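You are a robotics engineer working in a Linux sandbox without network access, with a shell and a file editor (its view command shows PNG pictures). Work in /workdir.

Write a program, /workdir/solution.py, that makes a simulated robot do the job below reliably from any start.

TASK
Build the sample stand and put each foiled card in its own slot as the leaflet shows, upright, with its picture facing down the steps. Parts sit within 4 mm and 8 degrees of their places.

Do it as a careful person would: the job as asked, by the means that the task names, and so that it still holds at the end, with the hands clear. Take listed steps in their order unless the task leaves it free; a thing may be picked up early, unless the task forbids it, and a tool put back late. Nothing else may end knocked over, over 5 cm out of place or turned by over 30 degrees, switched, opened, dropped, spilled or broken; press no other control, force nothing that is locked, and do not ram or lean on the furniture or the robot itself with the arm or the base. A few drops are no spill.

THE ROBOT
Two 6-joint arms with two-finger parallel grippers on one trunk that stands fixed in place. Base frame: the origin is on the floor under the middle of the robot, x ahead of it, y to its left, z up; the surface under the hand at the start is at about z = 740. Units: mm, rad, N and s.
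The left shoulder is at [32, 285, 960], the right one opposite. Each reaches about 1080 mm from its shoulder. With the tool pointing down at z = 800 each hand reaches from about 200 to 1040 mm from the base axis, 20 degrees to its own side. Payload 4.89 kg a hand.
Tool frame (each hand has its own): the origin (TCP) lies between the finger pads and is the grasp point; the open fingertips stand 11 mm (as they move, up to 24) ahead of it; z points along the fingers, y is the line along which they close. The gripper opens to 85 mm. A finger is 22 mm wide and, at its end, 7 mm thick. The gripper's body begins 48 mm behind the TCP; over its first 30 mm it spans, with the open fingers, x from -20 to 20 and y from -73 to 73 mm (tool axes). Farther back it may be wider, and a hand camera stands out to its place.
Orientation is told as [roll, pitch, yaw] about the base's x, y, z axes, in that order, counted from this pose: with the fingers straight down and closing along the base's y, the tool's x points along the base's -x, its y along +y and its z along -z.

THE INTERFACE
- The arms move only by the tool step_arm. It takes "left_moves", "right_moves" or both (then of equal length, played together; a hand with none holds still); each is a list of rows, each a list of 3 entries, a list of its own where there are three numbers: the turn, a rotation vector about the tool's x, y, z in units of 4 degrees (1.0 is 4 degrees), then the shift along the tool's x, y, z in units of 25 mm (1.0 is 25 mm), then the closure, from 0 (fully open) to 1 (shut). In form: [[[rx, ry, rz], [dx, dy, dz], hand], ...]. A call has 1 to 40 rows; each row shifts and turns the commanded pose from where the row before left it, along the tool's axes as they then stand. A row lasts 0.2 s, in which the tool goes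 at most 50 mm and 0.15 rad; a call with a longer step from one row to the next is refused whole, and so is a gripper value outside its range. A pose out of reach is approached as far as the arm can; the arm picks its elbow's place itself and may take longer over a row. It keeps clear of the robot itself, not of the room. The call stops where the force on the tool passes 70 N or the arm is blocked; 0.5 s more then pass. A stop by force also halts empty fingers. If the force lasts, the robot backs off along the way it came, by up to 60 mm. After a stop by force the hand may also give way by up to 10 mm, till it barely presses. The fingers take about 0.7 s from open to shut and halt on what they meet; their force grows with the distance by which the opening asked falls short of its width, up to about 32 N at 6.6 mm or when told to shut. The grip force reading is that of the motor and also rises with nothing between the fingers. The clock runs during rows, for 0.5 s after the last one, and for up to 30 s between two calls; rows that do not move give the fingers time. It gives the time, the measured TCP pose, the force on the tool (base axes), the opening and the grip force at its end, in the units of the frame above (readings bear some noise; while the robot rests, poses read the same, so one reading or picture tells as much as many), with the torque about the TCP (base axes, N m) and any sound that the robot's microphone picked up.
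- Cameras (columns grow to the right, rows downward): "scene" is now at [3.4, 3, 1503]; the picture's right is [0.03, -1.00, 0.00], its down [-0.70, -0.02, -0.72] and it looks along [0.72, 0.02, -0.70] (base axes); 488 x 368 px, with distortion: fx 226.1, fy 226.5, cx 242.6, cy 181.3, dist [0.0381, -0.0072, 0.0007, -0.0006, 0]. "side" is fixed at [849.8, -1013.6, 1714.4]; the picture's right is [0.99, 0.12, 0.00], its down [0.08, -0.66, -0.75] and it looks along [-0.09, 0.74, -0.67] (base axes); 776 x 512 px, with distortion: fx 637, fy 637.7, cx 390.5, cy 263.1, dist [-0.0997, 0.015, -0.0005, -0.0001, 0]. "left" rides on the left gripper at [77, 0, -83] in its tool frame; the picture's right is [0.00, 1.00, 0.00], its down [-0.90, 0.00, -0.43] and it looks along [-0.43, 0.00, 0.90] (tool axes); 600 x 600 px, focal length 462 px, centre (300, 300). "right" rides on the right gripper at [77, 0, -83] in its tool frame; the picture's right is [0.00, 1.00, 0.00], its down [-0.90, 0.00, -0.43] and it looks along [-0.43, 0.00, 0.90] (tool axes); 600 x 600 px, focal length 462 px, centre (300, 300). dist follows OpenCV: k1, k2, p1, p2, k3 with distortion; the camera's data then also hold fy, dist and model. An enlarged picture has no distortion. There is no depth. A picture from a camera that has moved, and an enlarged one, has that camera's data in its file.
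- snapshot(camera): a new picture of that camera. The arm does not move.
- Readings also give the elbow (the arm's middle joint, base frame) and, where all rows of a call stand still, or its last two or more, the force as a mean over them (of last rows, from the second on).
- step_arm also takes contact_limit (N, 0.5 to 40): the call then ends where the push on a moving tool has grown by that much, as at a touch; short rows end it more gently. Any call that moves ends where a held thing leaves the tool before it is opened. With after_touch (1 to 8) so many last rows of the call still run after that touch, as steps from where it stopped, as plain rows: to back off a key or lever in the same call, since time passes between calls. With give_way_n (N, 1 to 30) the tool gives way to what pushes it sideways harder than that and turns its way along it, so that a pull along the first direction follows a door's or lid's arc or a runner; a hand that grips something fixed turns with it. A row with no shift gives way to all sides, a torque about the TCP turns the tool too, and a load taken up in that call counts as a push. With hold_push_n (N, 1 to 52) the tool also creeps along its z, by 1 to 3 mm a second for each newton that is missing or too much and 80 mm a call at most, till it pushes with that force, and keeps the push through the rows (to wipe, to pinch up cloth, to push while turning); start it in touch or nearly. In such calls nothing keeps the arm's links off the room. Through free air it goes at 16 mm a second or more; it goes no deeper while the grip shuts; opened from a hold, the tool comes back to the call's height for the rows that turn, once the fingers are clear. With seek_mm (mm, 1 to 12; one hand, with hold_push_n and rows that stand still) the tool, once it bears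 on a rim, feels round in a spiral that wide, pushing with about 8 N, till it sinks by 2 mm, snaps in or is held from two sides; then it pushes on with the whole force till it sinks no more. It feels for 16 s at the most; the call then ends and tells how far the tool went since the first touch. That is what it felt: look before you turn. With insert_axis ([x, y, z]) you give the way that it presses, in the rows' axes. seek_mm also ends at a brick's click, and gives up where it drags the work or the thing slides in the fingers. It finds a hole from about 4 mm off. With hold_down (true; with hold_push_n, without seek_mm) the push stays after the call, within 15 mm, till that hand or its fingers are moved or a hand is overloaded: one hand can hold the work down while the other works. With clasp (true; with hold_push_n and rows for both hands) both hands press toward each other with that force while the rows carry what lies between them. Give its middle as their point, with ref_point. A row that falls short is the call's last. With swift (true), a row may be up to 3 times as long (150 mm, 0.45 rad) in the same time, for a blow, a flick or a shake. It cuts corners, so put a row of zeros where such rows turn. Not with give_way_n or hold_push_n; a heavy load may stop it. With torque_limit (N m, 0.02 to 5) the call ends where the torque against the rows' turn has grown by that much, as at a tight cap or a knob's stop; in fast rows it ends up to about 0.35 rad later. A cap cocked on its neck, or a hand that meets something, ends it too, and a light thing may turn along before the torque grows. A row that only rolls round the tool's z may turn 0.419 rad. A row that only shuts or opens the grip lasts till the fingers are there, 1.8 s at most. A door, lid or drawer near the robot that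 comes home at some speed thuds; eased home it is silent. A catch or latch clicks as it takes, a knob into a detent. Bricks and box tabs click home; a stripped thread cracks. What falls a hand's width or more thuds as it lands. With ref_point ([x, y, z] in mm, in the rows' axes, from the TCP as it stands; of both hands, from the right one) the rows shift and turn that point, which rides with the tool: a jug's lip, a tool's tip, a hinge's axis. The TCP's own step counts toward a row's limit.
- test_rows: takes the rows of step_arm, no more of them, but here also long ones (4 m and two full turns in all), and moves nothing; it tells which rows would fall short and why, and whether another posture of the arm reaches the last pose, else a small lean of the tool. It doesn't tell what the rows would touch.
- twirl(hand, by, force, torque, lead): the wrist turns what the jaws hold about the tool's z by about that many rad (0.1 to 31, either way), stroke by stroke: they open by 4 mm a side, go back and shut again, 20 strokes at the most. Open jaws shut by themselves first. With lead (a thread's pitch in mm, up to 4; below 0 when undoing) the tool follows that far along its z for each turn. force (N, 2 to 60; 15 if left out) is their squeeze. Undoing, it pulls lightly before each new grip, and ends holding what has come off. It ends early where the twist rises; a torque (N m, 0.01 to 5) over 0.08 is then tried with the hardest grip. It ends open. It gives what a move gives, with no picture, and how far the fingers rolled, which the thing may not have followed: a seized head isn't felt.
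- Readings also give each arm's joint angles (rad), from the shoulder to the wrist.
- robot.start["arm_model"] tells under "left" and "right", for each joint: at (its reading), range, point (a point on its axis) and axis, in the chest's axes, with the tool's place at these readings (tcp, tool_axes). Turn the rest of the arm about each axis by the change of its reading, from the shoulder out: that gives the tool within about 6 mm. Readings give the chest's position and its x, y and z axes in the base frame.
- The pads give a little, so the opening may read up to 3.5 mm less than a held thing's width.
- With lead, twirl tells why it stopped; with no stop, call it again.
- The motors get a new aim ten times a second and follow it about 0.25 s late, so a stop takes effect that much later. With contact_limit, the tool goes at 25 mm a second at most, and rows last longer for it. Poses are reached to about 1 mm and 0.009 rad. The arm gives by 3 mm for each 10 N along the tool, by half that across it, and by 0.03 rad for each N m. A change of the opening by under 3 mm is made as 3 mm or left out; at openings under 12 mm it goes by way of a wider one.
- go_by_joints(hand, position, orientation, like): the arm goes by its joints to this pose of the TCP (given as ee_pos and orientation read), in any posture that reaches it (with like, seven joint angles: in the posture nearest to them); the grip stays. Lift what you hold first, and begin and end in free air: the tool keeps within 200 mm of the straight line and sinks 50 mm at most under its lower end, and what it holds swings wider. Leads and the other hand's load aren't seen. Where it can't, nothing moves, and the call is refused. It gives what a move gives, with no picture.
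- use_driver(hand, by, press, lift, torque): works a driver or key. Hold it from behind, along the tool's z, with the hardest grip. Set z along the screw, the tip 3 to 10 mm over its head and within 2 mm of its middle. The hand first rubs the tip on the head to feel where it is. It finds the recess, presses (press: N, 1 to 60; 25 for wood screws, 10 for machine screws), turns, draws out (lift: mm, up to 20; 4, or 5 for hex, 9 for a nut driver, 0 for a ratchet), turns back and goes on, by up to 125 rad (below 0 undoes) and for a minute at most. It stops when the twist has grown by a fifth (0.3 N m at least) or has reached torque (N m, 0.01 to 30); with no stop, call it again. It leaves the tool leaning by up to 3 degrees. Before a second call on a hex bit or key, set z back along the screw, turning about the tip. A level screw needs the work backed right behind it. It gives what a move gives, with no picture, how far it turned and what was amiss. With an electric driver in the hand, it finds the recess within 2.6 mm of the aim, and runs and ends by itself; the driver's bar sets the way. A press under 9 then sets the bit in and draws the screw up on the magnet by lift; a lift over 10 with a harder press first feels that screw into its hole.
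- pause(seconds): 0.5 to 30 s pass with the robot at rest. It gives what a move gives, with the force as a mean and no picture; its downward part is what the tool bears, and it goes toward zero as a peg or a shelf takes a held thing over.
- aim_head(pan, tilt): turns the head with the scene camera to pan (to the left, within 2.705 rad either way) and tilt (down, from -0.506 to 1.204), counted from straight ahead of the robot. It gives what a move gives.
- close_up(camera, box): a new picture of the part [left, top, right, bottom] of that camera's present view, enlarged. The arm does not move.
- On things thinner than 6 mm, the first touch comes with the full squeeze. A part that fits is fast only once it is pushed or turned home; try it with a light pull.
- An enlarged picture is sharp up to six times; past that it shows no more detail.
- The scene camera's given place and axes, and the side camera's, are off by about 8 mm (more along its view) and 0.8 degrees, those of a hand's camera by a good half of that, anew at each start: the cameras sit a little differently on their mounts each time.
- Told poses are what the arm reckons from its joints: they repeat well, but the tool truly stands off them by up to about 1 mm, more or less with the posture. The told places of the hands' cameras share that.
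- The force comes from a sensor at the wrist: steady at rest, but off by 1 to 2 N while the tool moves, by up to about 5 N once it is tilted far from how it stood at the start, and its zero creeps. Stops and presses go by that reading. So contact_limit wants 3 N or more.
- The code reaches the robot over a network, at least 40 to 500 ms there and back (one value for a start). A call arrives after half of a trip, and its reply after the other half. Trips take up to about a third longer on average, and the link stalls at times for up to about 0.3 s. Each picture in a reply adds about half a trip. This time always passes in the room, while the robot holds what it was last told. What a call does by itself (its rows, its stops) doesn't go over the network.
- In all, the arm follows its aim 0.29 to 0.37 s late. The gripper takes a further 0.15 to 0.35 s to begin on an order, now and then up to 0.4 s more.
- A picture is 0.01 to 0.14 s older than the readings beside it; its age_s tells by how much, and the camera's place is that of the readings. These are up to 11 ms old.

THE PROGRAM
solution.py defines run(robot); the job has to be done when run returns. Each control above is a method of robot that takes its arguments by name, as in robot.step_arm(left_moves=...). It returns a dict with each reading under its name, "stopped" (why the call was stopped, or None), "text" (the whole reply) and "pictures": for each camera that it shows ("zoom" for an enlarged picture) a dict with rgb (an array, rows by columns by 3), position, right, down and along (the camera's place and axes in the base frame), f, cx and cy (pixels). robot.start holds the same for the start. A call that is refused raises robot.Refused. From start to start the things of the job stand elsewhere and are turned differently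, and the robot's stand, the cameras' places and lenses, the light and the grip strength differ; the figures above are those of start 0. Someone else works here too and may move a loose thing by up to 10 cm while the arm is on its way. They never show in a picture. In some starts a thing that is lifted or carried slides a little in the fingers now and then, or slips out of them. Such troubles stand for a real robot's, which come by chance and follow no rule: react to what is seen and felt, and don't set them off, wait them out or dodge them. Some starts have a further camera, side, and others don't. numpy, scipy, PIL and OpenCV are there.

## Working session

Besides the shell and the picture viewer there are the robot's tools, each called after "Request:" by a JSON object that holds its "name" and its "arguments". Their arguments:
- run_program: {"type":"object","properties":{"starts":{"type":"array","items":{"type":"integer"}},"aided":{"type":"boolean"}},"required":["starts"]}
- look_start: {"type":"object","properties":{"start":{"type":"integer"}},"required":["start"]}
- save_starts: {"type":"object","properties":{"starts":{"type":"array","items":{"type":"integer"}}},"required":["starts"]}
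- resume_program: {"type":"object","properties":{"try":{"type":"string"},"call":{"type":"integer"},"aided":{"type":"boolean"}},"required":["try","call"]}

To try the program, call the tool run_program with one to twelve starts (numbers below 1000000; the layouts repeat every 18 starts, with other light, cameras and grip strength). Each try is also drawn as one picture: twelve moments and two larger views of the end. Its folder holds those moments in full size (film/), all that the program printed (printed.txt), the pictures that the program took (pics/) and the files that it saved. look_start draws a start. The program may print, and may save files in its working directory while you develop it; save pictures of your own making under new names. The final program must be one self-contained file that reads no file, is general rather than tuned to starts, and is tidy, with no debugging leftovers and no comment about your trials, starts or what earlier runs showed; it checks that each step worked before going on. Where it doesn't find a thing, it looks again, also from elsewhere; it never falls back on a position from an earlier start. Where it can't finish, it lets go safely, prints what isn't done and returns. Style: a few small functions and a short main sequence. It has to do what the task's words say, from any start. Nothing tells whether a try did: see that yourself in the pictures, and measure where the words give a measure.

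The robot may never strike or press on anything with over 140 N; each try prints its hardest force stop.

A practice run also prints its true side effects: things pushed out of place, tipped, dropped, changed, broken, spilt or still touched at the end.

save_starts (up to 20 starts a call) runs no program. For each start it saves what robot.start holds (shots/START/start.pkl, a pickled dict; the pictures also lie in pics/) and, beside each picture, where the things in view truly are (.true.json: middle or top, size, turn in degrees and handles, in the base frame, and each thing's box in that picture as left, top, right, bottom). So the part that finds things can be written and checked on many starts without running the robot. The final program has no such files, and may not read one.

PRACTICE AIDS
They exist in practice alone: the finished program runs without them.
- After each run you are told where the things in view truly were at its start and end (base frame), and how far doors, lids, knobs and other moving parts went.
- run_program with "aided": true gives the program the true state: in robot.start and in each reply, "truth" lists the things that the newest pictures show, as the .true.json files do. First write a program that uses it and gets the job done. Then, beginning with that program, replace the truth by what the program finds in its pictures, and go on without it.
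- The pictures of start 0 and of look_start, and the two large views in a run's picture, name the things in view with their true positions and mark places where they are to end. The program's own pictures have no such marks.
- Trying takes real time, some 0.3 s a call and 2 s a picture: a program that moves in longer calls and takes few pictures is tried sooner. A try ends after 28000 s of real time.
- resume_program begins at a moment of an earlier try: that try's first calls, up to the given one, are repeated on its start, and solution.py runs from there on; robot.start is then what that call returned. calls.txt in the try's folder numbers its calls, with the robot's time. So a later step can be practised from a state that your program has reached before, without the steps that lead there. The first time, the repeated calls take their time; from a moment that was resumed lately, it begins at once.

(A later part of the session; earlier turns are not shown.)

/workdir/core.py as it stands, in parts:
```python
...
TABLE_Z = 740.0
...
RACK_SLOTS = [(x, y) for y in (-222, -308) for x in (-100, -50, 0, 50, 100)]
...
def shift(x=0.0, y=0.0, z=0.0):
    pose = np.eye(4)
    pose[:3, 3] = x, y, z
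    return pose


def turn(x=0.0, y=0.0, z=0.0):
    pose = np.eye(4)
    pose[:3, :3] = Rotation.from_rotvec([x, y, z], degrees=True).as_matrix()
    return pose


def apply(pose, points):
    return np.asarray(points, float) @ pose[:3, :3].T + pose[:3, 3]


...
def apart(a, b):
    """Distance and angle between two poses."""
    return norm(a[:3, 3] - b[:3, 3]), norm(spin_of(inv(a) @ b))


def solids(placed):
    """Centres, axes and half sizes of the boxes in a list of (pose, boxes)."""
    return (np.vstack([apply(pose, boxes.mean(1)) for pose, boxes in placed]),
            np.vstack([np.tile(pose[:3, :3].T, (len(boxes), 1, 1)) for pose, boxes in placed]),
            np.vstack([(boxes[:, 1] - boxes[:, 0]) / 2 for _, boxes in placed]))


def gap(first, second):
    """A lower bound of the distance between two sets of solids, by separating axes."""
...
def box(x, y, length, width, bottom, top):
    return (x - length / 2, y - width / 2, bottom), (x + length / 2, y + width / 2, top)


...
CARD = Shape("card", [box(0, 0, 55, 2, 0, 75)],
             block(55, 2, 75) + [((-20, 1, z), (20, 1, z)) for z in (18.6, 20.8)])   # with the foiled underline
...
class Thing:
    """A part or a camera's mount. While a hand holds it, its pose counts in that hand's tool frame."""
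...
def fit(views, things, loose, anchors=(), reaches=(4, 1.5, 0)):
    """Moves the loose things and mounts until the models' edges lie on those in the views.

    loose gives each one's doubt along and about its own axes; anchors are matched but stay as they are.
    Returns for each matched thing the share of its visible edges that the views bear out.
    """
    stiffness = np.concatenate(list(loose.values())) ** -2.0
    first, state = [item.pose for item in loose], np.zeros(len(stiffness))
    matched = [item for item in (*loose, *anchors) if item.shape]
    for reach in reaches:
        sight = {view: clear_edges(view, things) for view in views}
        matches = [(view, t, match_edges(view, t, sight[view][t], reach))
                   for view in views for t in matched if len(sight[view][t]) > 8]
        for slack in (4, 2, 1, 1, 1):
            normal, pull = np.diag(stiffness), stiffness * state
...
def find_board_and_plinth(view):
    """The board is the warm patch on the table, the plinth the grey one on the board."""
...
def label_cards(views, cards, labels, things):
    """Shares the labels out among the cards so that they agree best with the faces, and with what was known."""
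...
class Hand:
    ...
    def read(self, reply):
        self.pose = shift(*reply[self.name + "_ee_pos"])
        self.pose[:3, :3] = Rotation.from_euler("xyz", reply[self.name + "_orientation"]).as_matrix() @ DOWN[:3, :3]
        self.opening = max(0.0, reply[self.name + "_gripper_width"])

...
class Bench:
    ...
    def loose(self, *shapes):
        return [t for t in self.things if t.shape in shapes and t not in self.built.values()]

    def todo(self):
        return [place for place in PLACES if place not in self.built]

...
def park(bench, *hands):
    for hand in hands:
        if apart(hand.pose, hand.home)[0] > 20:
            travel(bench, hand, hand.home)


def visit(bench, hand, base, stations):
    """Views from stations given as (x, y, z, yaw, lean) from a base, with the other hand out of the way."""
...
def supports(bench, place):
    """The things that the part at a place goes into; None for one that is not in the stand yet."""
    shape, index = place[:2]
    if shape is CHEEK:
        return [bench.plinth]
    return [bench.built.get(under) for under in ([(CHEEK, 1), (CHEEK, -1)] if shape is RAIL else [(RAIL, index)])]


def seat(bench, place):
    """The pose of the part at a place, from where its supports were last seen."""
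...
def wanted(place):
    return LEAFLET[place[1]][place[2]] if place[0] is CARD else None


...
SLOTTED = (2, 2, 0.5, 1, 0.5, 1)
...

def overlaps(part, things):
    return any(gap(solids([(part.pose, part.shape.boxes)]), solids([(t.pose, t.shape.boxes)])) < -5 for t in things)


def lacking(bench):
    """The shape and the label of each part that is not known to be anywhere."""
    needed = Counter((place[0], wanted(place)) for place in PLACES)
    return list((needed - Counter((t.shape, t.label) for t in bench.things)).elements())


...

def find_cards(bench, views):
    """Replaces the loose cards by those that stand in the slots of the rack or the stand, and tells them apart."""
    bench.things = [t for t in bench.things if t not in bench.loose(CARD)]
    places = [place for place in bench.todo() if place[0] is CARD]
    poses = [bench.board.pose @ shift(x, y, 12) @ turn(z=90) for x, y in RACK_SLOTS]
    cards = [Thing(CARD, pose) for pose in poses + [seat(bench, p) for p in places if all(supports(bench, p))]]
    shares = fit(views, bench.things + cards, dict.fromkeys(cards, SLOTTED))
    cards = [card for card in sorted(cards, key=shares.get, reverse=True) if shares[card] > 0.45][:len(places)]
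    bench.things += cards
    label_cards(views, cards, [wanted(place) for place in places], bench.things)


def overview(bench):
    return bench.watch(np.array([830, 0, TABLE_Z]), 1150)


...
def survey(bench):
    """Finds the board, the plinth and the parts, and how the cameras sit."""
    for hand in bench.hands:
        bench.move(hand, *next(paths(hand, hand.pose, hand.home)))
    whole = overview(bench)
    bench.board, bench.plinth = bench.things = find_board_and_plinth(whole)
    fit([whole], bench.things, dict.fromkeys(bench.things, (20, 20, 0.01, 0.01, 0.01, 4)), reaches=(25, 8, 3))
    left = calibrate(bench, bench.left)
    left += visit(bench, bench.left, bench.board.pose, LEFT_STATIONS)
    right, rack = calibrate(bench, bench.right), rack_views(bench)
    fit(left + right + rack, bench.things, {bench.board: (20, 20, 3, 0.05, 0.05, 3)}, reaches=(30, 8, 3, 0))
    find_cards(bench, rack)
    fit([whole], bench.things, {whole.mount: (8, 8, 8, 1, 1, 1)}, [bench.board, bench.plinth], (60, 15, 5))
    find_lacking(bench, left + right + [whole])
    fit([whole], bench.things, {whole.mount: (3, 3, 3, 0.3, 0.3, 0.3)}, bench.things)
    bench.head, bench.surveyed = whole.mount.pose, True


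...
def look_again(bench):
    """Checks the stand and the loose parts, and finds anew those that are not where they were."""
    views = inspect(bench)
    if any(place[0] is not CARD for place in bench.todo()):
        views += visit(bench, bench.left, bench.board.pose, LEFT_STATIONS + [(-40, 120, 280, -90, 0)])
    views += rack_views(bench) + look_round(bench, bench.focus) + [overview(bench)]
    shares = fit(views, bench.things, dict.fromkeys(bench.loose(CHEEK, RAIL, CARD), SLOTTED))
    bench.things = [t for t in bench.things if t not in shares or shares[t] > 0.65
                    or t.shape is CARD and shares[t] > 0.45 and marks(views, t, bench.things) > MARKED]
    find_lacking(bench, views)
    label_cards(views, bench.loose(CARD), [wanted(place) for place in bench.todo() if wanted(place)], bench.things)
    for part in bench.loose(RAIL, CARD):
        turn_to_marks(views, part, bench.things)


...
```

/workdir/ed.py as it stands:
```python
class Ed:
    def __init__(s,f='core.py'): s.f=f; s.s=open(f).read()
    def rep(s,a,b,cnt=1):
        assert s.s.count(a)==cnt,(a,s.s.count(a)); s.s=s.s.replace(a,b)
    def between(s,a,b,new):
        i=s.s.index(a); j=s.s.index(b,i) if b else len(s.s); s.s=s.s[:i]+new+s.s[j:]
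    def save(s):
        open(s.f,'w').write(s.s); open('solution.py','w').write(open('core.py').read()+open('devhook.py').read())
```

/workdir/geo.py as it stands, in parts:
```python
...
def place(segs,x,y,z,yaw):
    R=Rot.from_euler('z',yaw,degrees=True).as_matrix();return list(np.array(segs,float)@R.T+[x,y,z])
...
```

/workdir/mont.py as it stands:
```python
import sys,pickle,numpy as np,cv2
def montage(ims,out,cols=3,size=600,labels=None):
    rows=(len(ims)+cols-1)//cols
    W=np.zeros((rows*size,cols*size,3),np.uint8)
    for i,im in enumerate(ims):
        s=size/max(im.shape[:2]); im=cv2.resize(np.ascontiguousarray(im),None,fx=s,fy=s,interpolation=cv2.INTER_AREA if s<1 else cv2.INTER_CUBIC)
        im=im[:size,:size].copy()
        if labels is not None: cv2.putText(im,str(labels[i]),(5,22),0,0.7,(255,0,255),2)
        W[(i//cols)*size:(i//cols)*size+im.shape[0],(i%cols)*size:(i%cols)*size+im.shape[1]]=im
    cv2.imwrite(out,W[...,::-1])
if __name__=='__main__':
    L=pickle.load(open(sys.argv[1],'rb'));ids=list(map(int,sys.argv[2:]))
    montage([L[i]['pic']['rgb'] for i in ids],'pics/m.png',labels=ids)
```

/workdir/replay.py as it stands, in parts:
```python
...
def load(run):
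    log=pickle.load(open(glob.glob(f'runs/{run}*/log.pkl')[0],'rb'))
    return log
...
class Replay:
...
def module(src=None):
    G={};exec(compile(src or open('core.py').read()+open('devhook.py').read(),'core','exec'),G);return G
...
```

View /workdir/pics/m.png

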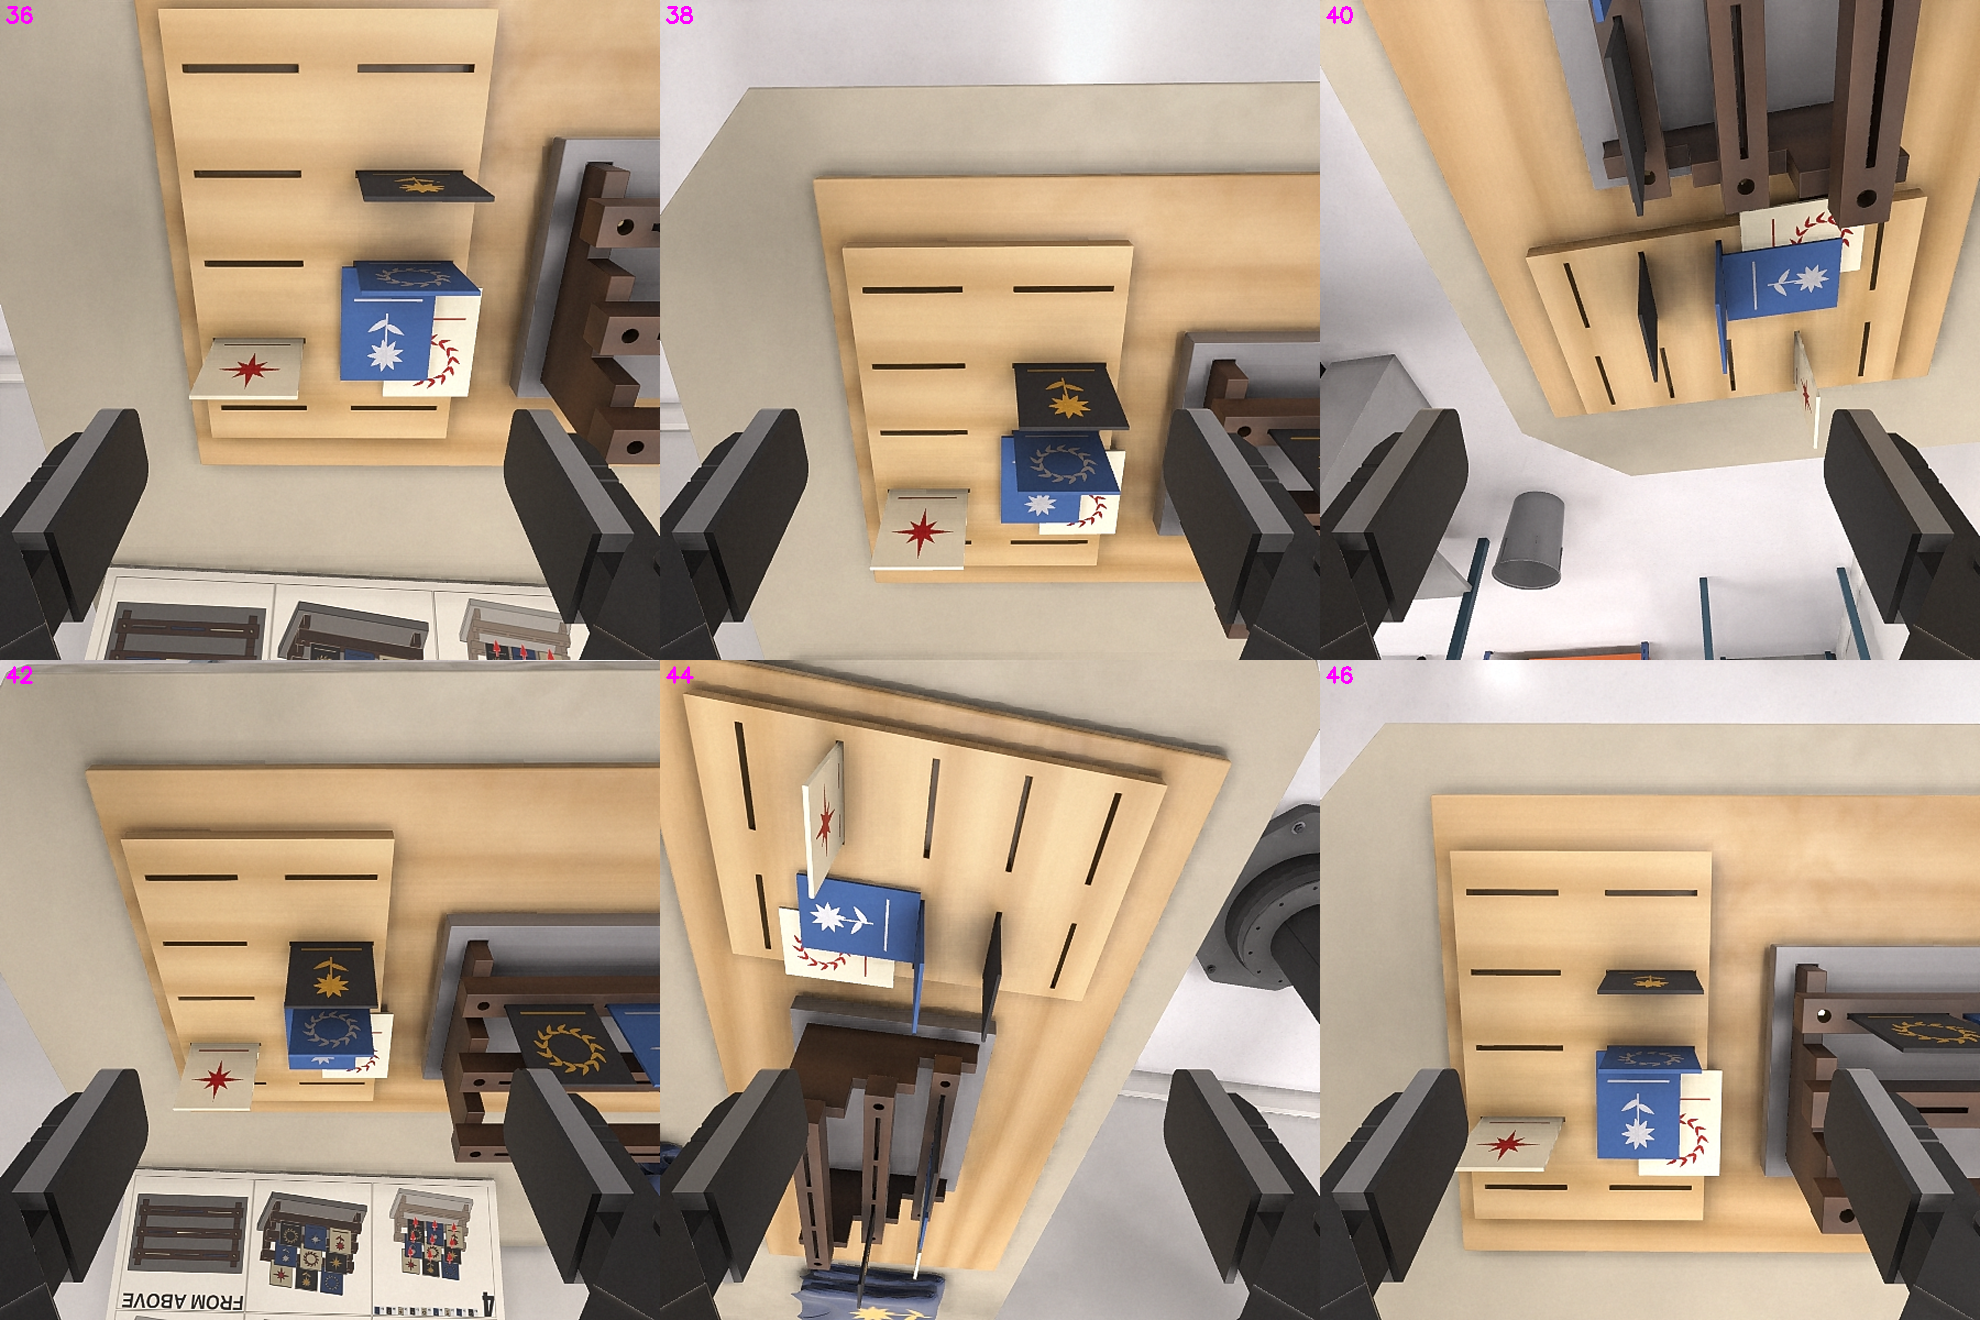

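```bash
cd /workdir && grep -n "find_cards\|overlaps" *.py | grep -v "^core_v\|^solution" ; python3 - <<'E'
from ed import Ed
e=Ed()
e.between('def find_cards(','def overview(','''def find_slotted(bench, views, least):
    """Adds the lacking cards that stand in a slot of the rack or of the stand, and tells the loose cards apart."""
    places, known = [place for place in bench.todo() if place[0] is CARD], bench.loose(CARD)
    poses = [bench.board.pose @ shift(x, y, 12) @ turn(z=90) for x, y in RACK_SLOTS]
    poses += [seat(bench, place) for place in places if all(supports(bench, place))]
    cards = [Thing(CARD, pose) for pose in poses if len(known) < len(places)]
    cards = [card for card in cards if not overlaps(card, known)]
    shares = fit(views, bench.things + cards, dict.fromkeys(cards, SLOTTED), reaches=(6, 3, 1.5, 0))
    cards = [card for card in sorted(cards, key=shares.get, reverse=True) if shares[card] > least]
    bench.things += cards[:len(places) - len(known)]
    label_cards(views, bench.loose(CARD), [wanted(place) for place in places], bench.things)


''')
e.rep("    find_cards(bench, rack)\n","    find_slotted(bench, rack, 0.45)\n")
e.rep("""    label_cards(views, bench.loose(CARD), [wanted(place) for place in bench.todo() if wanted(place)], bench.things)
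""","""    find_slotted(bench, views, 0.6)
""")
e.between('def overlaps(','def lacking(','''def overlaps(part, others):
    """Whether a part cuts through another of its kind, or is that one found once more."""
    return any(gap(solids([(part.pose, part.shape.boxes)]), solids([(t.pose, t.shape.boxes)])) < -5
               or norm(apply(part.pose, part.shape.middle) - apply(t.pose, t.shape.middle)) < 12 for t in others)


''')
e.rep("stiffness = np.concatenate(list(loose.values())) ** -2.0","stiffness = np.ravel(list(loose.values())) ** -2.0")
e.save()
E
cat > tagain.py <<'E'
"""tagain.py RUN N: replays a run's own program up to the look_again ending at call N, but with the present finders"""
import sys,io,contextlib,re
from replay import *
run,N=sys.argv[1],int(sys.argv[2])
src=open(glob.glob(f'runs/{run}*/solution.py')[0]).read()
G=module(src);rb=Replay(load(run),N);G['_cur'][0]=rb
class Got(BaseException):pass
f0=G['find_lacking'];box=[]
def fl(bench,views):
    if len(rb.log)-1>=N: box[:]=bench,views;raise Got
    f0(bench,views)
G['find_lacking']=fl
with contextlib.redirect_stdout(io.StringIO()):
    try:G['_run'](rb)
    except Got:pass
bench,views=box
core=open('core.py').read()
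for m in re.finditer(r'^def (\w+)\(.*?(?=^\S)',core,re.S|re.M):
    if m.group(1) in('fit','overlaps','find_slotted','find_part','find_lacking','label_cards','likeness','identify'): exec(m.group(0),G)
G['_search'].__globals__
with contextlib.redirect_stdout(io.StringIO()):G['find_lacking'](bench,views)
print([t.label for t in bench.loose(G['CARD'])])
f1=G['fit']
def fit(*a,**k):
    o=f1(*a,**k);print([round(float(v),2) for v in o.values()]);return o
G['fit']=fit
G['find_slotted'](bench,views,0.6)
for t in bench.loose(G['CARD']):print(t.label,G['apply'](t.pose,t.shape.middle),t.pose[:3,1])
print(G['lacking'](bench),f1(views,bench.things,{}))
E
timeout 570 python3 tagain.py 035 49
```

```text
core.py:872:def overlaps(part, things):
core.py:887:        if share > least and not overlaps(part, [t for t in bench.things if t.shape is shape]):
core.py:903:def find_cards(bench, views):
core.py:934:    find_cards(bench, rack)
sol_008.py:695:def find_cards(bench, views):
sol_008.py:715:    find_cards(bench, rack)
[('cream', 'star'), ('black', 'flower'), ('blue', 'flower'), ('cream', 'wreath')]
[0.23, 0.68, 0.2, 0.21, 0.13, 0.19, 0.15, 0.47, 0.42, 0.15, 0.25, 0.21]
('cream', 'star') [ 853.16 -383.16  789.81] [-1.   -0.   -0.01]
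('black', 'flower') [ 752.46 -296.91  789.59] [-1. -0.  0.]
('blue', 'flower') [ 841.08 -304.97  767.37] [-0.01 -0.    1.  ]
('cream', 'wreath') [ 854.36 -277.47  766.47] [0.02 0.   1.  ]
('blue', 'wreath') [ 799.18 -296.93  787.6 ] [-1.   -0.   -0.03]
[] {}
```

```bash
cd /workdir && cat tsurv2.py; python3 - <<'E'
from ed import Ed
e=Ed()
e.rep('''    whole = overview(bench)
    bench.board, bench.plinth = bench.things = find_board_and_plinth(whole)
    fit([whole], bench.things, dict''','''    whole, bench.things, bench.surveys = overview(bench), [], bench.surveys + 1
    first = [whole] if bench.surveys % 2 else visit(bench, bench.right, shift(z=TABLE_Z), [(620, -50, 500, 0, 0)])
    bench.board, bench.plinth = bench.things = find_board_and_plinth(first[0])
    fit(first, bench.things, dict''')
e.rep('''    """Finds the board, the plinth and the parts, and how the cameras sit."""''','''    """Finds the board, the plinth and the parts, and how the cameras sit; a second attempt looks from elsewhere."""''')
e.rep('''        self.surveyed = False
''','''        self.surveys, self.surveyed = 0, False
''')
e.save()
E
cat > exp_hand.py <<'E'

_sv = survey
def build(bench):
    bench.surveys = 1
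    _sv(bench)
    park(bench, *bench.hands)
E
cat core.py devhook.py exp_hand.py > solution.py
```

```text
import sys,io,contextlib,re,time
from replay import *
cv2.setNumThreads(1)
for run in sys.argv[1:]:
    G=module(open('core.py').read());rb=Replay(load(run));L=[];idf=G['identify']
    def ident(*a):
        o=idf(*a);L.append('%s%02.0f'%(a[2].name[0:1],100*o[1]));return o
    G['identify']=ident;b=G['Bench'](rb);t0=time.time()
    try:G['survey'](b)
    except End:print('END')
    except G['Trouble'] as t:print('TROUBLE',t)
    ref=[]
    for l in open(glob.glob(f'runs/{run}*/printed.txt')[0]):
        m=re.match(r'SURVEY (cheek|rail|card) (.*?) \[(.*?)\] \[(.*?)\]',l)
        if m: ref.append((m[1],m[2],np.array(m[3].split(),float),np.array(m[4].split(),float)))
    out=[]
    for t in b.things[2:]:
        r=min([q for q in ref if q[0]==t.shape.name and q[1]==str(t.label)],key=lambda q:np.linalg.norm(q[2]-t.pose[:3,3]));e=np.linalg.norm(r[2]-t.pose[:3,3])
        if t.shape.name!='card' or e>1: out.append('%s %.1f%s'%(t.shape.name[:2],e,'' if G['level'](b,t) else ' TILT %s %s'%(G['spin_of'](np.linalg.inv(G['upright'](b,t.pose))@t.pose).round(),r[3])))
    print(run,'%.0fs'%(time.time()-t0),' '.join(L),'|',' '.join(out),'LACK' if G['lacking'](b) else '',flush=True)
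```

Request:
{"name": "run_program", "arguments": {"starts": [0,1001,3020]}}

```text
start 0: the program ran to its end; ended at 98 s after 29 calls; force stops 0; side effects: none; picture: runs/036_start0/film.png
truly, at the start (base frame, mm): stepped cheek middle [720.0, 305.0, 798.0], turned -90.0 degrees; stepped cheek middle [886.0, 305.0, 798.0], turned -90.0 degrees; card rail middle [803.0, 240.0, 761.0], turned 0.0 degrees; flower sample middle [753.0, -333.0, 789.0], turned -90.0 degrees; star sample middle [853.0, -247.0, 789.0], turned -90.0 degrees; wreath sample middle [703.0, -247.0, 789.0], turned -90.0 degrees; card rail middle [680.0, -39.0, 761.0], turned -86.0 degrees; star sample middle [803.0, -333.0, 789.0], turned -90.0 degrees; wreath sample middle [903.0, -247.0, 789.0], turned -90.0 degrees; flower sample middle [703.0, -333.0, 789.0], turned -90.0 degrees; card rail middle [803.0, 130.0, 761.0], turned 0.0 degrees; wreath sample middle [803.0, -247.0, 789.0], turned -90.0 degrees; flower sample middle [753.0, -247.0, 789.0], turned -90.0 degrees; star sample middle [853.0, -333.0, 789.0], turned -90.0 degrees; stand plinth middle [813.0, -45.0, 761.0], turned -90.0 degrees; work board middle [803.0, -25.0, 752.0], turned -90.0 degrees
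truly, at the end (base frame, mm): stepped cheek middle [720.0, 305.0, 798.0], turned -90.0 degrees; stepped cheek middle [886.0, 305.0, 798.0], turned -90.0 degrees; card rail middle [803.0, 240.0, 761.0], turned 0.0 degrees; flower sample middle [753.0, -333.0, 789.0], turned -90.0 degrees; star sample middle [853.0, -247.0, 789.0], turned -90.0 degrees; wreath sample middle [703.0, -247.0, 789.0], turned -90.0 degrees; card rail middle [680.0, -39.0, 761.0], turned -86.0 degrees; star sample middle [803.0, -333.0, 789.0], turned -90.0 degrees; wreath sample middle [903.0, -247.0, 789.0], turned -90.0 degrees; flower sample middle [703.0, -333.0, 789.0], turned -90.0 degrees; card rail middle [803.0, 130.0, 761.0], turned 0.0 degrees; wreath sample middle [803.0, -247.0, 789.0], turned -90.0 degrees; flower sample middle [753.0, -247.0, 789.0], turned -90.0 degrees; star sample middle [853.0, -333.0, 789.0], turned -90.0 degrees; folded blue t-shirt middle [824.0, 475.0, 771.0], turned -89.0 degrees; folded blue t-shirt middle [823.0, 466.0, 750.0], turned -91.0 degrees
99 -333.32  751.74] [-0.46 -0.02 89.5 ]
SURVEY card ('cream', 'flower') [ 753.6  -333.56  751.93] [-0.68  0.34 89.01]
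SURVEY rail None [680.08 -38.68 752.46] [-0.09 -0.19 93.79]
SURVEY rail None [803.34 131.18 752.45] [   0.05   -0.02 -179.86]
SURVEY rail None [803.13 241.3  753.06] [-0.07 -0.03  0.13]
SURVEY cheek None [720.08 306.28 752.59] [0.09 0.07 0.24]
SURVEY cheek None [887.04 306.73 752.28] [0.08 0.02 0.21]
The stand is built and all nine cards are in their slots.



                                                                                                                                                                                                                                                                                                                                                                                                                                                                                                                                                                                                                                                                                                                                                                                                                                                                                                                                                                                                                                                                                                                                                                                                                                                                                                                                                                                                                                                                                                                                                                                                                                                                                                                                                                                                                                                                                                                                                                                                                                                                                
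cpu 61.5 calls 30

start 1001: the program ran to its end; ended at 96 s after 29 calls; force stops 0; side effects: none; picture: runs/036_start1001/film.png
truly, at the start (base frame, mm): stepped cheek middle [720.0, 355.0, 798.0], turned -90.0 degrees; stepped cheek middle [886.0, 355.0, 798.0], turned -90.0 degrees; card rail middle [803.0, 290.0, 761.0], turned 0.0 degrees; flower sample middle [753.0, -283.0, 789.0], turned -90.0 degrees; star sample middle [853.0, -197.0, 789.0], turned -90.0 degrees; wreath sample middle [703.0, -197.0, 789.0], turned -90.0 degrees; card rail middle [749.0, 196.0, 761.0], turned 17.0 degrees; star sample middle [803.0, -283.0, 789.0], turned -90.0 degrees; wreath sample middle [903.0, -197.0, 789.0], turned -90.0 degrees; flower sample middle [703.0, -283.0, 789.0], turned -90.0 degrees; card rail middle [953.0, -37.0, 761.0], turned -94.0 degrees; wreath sample middle [803.0, -197.0, 789.0], turned -90.0 degrees; flower sample middle [753.0, -197.0, 789.0], turned -90.0 degrees; star sample middle [853.0, -283.0, 789.0], turned -90.0 degrees; folded blue t-shirt middle [824.0, 525.0, 771.0], turned -89.0 degrees; work board middle [803.0, 25.0, 752.0], turned -90.0 degrees
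truly, at the end (base frame, mm): stepped cheek middle [720.0, 355.0, 798.0], turned -90.0 degrees; stepped cheek middle [886.0, 355.0, 798.0], turned -90.0 degrees; card rail middle [803.0, 290.0, 761.0], turned 0.0 degrees; flower sample middle [753.0, -283.0, 789.0], turned -90.0 degrees; star sample middle [853.0, -197.0, 789.0], turned -90.0 degrees; wreath sample middle [703.0, -197.0, 789.0], turned -90.0 degrees; card rail middle [749.0, 196.0, 761.0], turned 17.0 degrees; star sample middle [803.0, -283.0, 789.0], turned -90.0 degrees; wreath sample middle [903.0, -197.0, 789.0], turned -90.0 degrees; flower sample middle [703.0, -283.0, 789.0], turned -90.0 degrees; card rail middle [953.0, -37.0, 761.0], turned -94.0 degrees; wreath sample middle [803.0, -197.0, 789.0], turned -90.0 degrees; flower sample middle [753.0, -197.0, 789.0], turned -90.0 degrees; star sample middle [853.0, -283.0, 789.0], turned -90.0 degrees; folded blue t-shirt middle [824.0, 525.0, 771.0], turned -89.0 degrees; folded blue t-shirt middle [823.0, 516.0, 750.0], turned -91.0 degrees
EY rail None [803.4  289.96 752.87] [  -0.09    0.05 -179.96]
SURVEY card ('black', 'flower') [ 598.   -173.86  875.22] [10.92 23.21 62.31]
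SURVEY card ('blue', 'wreath') [ 803.45 -197.95  762.71] [-1.68  1.96 89.72]
SURVEY card ('black', 'wreath') [ 843.76 -325.62  756.64] [ 67.46  66.1  169.72]
SURVEY rail None [953.73 -37.12 752.38] [  0.25   0.26 -93.56]
SURVEY cheek None [720.47 355.28 752.66] [0.27 0.01 0.19]
The stand is built and all nine cards are in their slots.



                                                                                                                                                                                                                                                                                                                                                                                                                                                                                                                                                                                                                                                                                                                                                                                                                                                                                                                                                                                                                                                                                                                                                                                                                                                                                                                                                                                                                                                                                                                                                                                                                                                                                                                                                                                                                                                                                                                                                                                                                                                                                
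cpu 373.8 calls 30

start 3020: the program ran to its end; ended at 98 s after 29 calls; force stops 0; side effects: none; picture: runs/036_start3020/film.png
truly, at the start (base frame, mm): stepped cheek middle [770.0, 305.0, 798.0], turned -90.0 degrees; stepped cheek middle [936.0, 305.0, 798.0], turned -90.0 degrees; card rail middle [853.0, 240.0, 761.0], turned 0.0 degrees; flower sample middle [803.0, -333.0, 789.0], turned -90.0 degrees; star sample middle [903.0, -247.0, 789.0], turned -90.0 degrees; wreath sample middle [753.0, -247.0, 789.0], turned -90.0 degrees; card rail middle [1007.0, -91.0, 761.0], turned 106.0 degrees; star sample middle [853.0, -333.0, 789.0], turned -90.0 degrees; wreath sample middle [953.0, -247.0, 789.0], turned -90.0 degrees; flower sample middle [753.0, -333.0, 789.0], turned -90.0 degrees; card rail middle [748.0, 81.0, 761.0], turned 93.0 degrees; wreath sample middle [853.0, -247.0, 789.0], turned -90.0 degrees; flower sample middle [803.0, -247.0, 789.0], turned -90.0 degrees; star sample middle [903.0, -333.0, 789.0], turned -90.0 degrees; stand plinth middle [863.0, -45.0, 761.0], turned -90.0 degrees; work board middle [853.0, -25.0, 752.0], turned -90.0 degrees
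truly, at the end (base frame, mm): stepped cheek middle [770.0, 305.0, 798.0], turned -90.0 degrees; stepped cheek middle [936.0, 305.0, 798.0], turned -90.0 degrees; card rail middle [853.0, 240.0, 761.0], turned 0.0 degrees; flower sample middle [803.0, -333.0, 789.0], turned -90.0 degrees; star sample middle [903.0, -247.0, 789.0], turned -90.0 degrees; wreath sample middle [753.0, -247.0, 789.0], turned -90.0 degrees; card rail middle [1007.0, -91.0, 761.0], turned 106.0 degrees; star sample middle [853.0, -333.0, 789.0], turned -90.0 degrees; wreath sample middle [953.0, -247.0, 789.0], turned -90.0 degrees; flower sample middle [753.0, -333.0, 789.0], turned -90.0 degrees; card rail middle [748.0, 81.0, 761.0], turned 93.0 degrees; wreath sample middle [853.0, -247.0, 789.0], turned -90.0 degrees; flower sample middle [803.0, -247.0, 789.0], turned -90.0 degrees; star sample middle [903.0, -333.0, 789.0], turned -90.0 degrees; folded blue t-shirt middle [874.0, 475.0, 771.0], turned -89.0 degrees; folded blue t-shirt middle [873.0, 466.0, 750.0], turned -91.0 degrees
19 303.81 752.  ] [0.21 0.01 0.05]
SURVEY cheek None [ 842.58 -310.48  834.73] [175.44  23.92 -21.98]
SURVEY card ('black', 'flower') [ 802.87 -247.69  751.89] [-0.09 -0.03 90.16]
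SURVEY card ('blue', 'wreath') [ 902.54 -220.44  795.55] [ -81.09   85.89 -171.15]
SURVEY card ('black', 'wreath') [ 877.1  -365.88  709.62] [19.36 30.49 42.41]
SURVEY card ('blue', 'star') [ 856.6  -262.47  752.83] [  2.98  -3.17 -91.13]
The stand is built and all nine cards are in their slots.



                                                                                                                                                                                                                                                                                                                                                                                                                                                                                                                                                                                                                                                                                                                                                                                                                                                                                                                                                                                                                                                                                                                                                                                                                                                                                                                                                                                                                                                                                                                                                                                                                                                                                                                                                                                                                                                                                                                                                                                                                                                                                
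cpu 334.0 calls 30
```

```bash
cd /workdir && for r in runs/036*; do grep -E "Setback|SURVEY (board|plinth|card)|#[0-9] fit|Trace|Error" $r/printed.txt | cut -c1-170 | head -16; done
```

```text
   #5 fit(1 views) board 0.64 d=4.84 -4.95 0.00 0.00 -0.00 -1.26 | plinth 1.00 d=-2.94 0.60 0.00 0.00 0.00 -0.05
SURVEY board None [803.19 -24.6  739.71] [ 0.06  0.03 -0.1 ]
SURVEY plinth None [813.28 -44.99 751.64] [ 0.01  0.02 -0.03]
SURVEY card ('black', 'star') [ 802.42 -333.11  751.76] [ 0.42 -0.09 90.22]
SURVEY card ('blue', 'wreath') [ 801.72 -247.17  752.26] [ 0.75  0.11 89.89]
SURVEY card ('cream', 'wreath') [ 903.07 -247.17  751.49] [-1.6  -0.02 90.11]
SURVEY card ('black', 'wreath') [ 701.97 -247.36  752.14] [ 0.37  0.15 89.91]
SURVEY card ('blue', 'flower') [ 702.   -333.19  751.84] [ 0.41 -0.08 90.22]
SURVEY card ('black', 'flower') [ 751.17 -247.33  752.23] [ 0.98  0.23 89.66]
SURVEY card ('blue', 'star') [ 852.41 -246.95  751.35] [ 0.47  0.06 90.14]
SURVEY card ('cream', 'star') [ 853.99 -333.32  751.74] [-0.46 -0.02 89.5 ]
SURVEY card ('cream', 'flower') [ 753.6  -333.56  751.93] [-0.68  0.34 89.01]
   #5 fit(1 views) board 0.53 d=4.30 6.83 -0.00 0.00 -0.00 -1.09 | plinth 0.92 d=-2.14 -1.82 -0.00 -0.00 0.00 0.23
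SURVEY board None [803.25 -10.51 739.93] [ 0.08  0.01 -0.12]
SURVEY plinth None [813.1    5.18 751.58] [0.02 0.01 0.06]
SURVEY card ('cream', 'wreath') [ 701.96 -228.57  751.78] [ 0.29  0.02 90.01]
SURVEY card ('black', 'star') [ 750.03 -228.3   752.01] [ 1.53 -0.04 89.36]
SURVEY card ('cream', 'flower') [ 802.52 -228.75  751.64] [ 0.09  0.07 89.54]
SURVEY card ('cream', 'star') [ 850.58 -228.44  751.63] [ 0.01 -0.05 89.77]
SURVEY card ('black', 'flower') [ 598.   -173.86  875.22] [10.92 23.21 62.31]
SURVEY card ('blue', 'wreath') [ 803.45 -197.95  762.71] [-1.68  1.96 89.72]
SURVEY card ('black', 'wreath') [ 843.76 -325.62  756.64] [ 67.46  66.1  169.72]
   #5 fit(1 views) board 0.55 d=7.30 4.26 0.00 0.00 0.00 -1.25 | plinth 0.90 d=-2.69 0.36 -0.00 -0.00 0.00 -0.08
SURVEY board None [852.34 -61.65 739.28] [ 0.01  0.03 -0.02]
SURVEY plinth None [863.16 -45.1  751.48] [-0.01  0.03 -0.08]
SURVEY card ('cream', 'star') [ 902.12 -278.42  751.24] [-0.73  0.02 89.92]
SURVEY card ('black', 'star') [ 851.84 -278.37  751.74] [ 0.52  0.11 89.71]
SURVEY card ('cream', 'flower') [ 799.98 -278.23  751.92] [ 1.81  0.12 90.05]
SURVEY card ('cream', 'wreath') [ 752.48 -277.94  751.14] [ 1.21  0.17 89.39]
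SURVEY card ('black', 'flower') [ 802.87 -247.69  751.89] [-0.09 -0.03 90.16]
SURVEY card ('blue', 'wreath') [ 902.54 -220.44  795.55] [ -81.09   85.89 -171.15]
SURVEY card ('black', 'wreath') [ 877.1  -365.88  709.62] [19.36 30.49 42.41]
SURVEY card ('blue', 'star') [ 856.6  -262.47  752.83] [  2.98  -3.17 -91.13]
```

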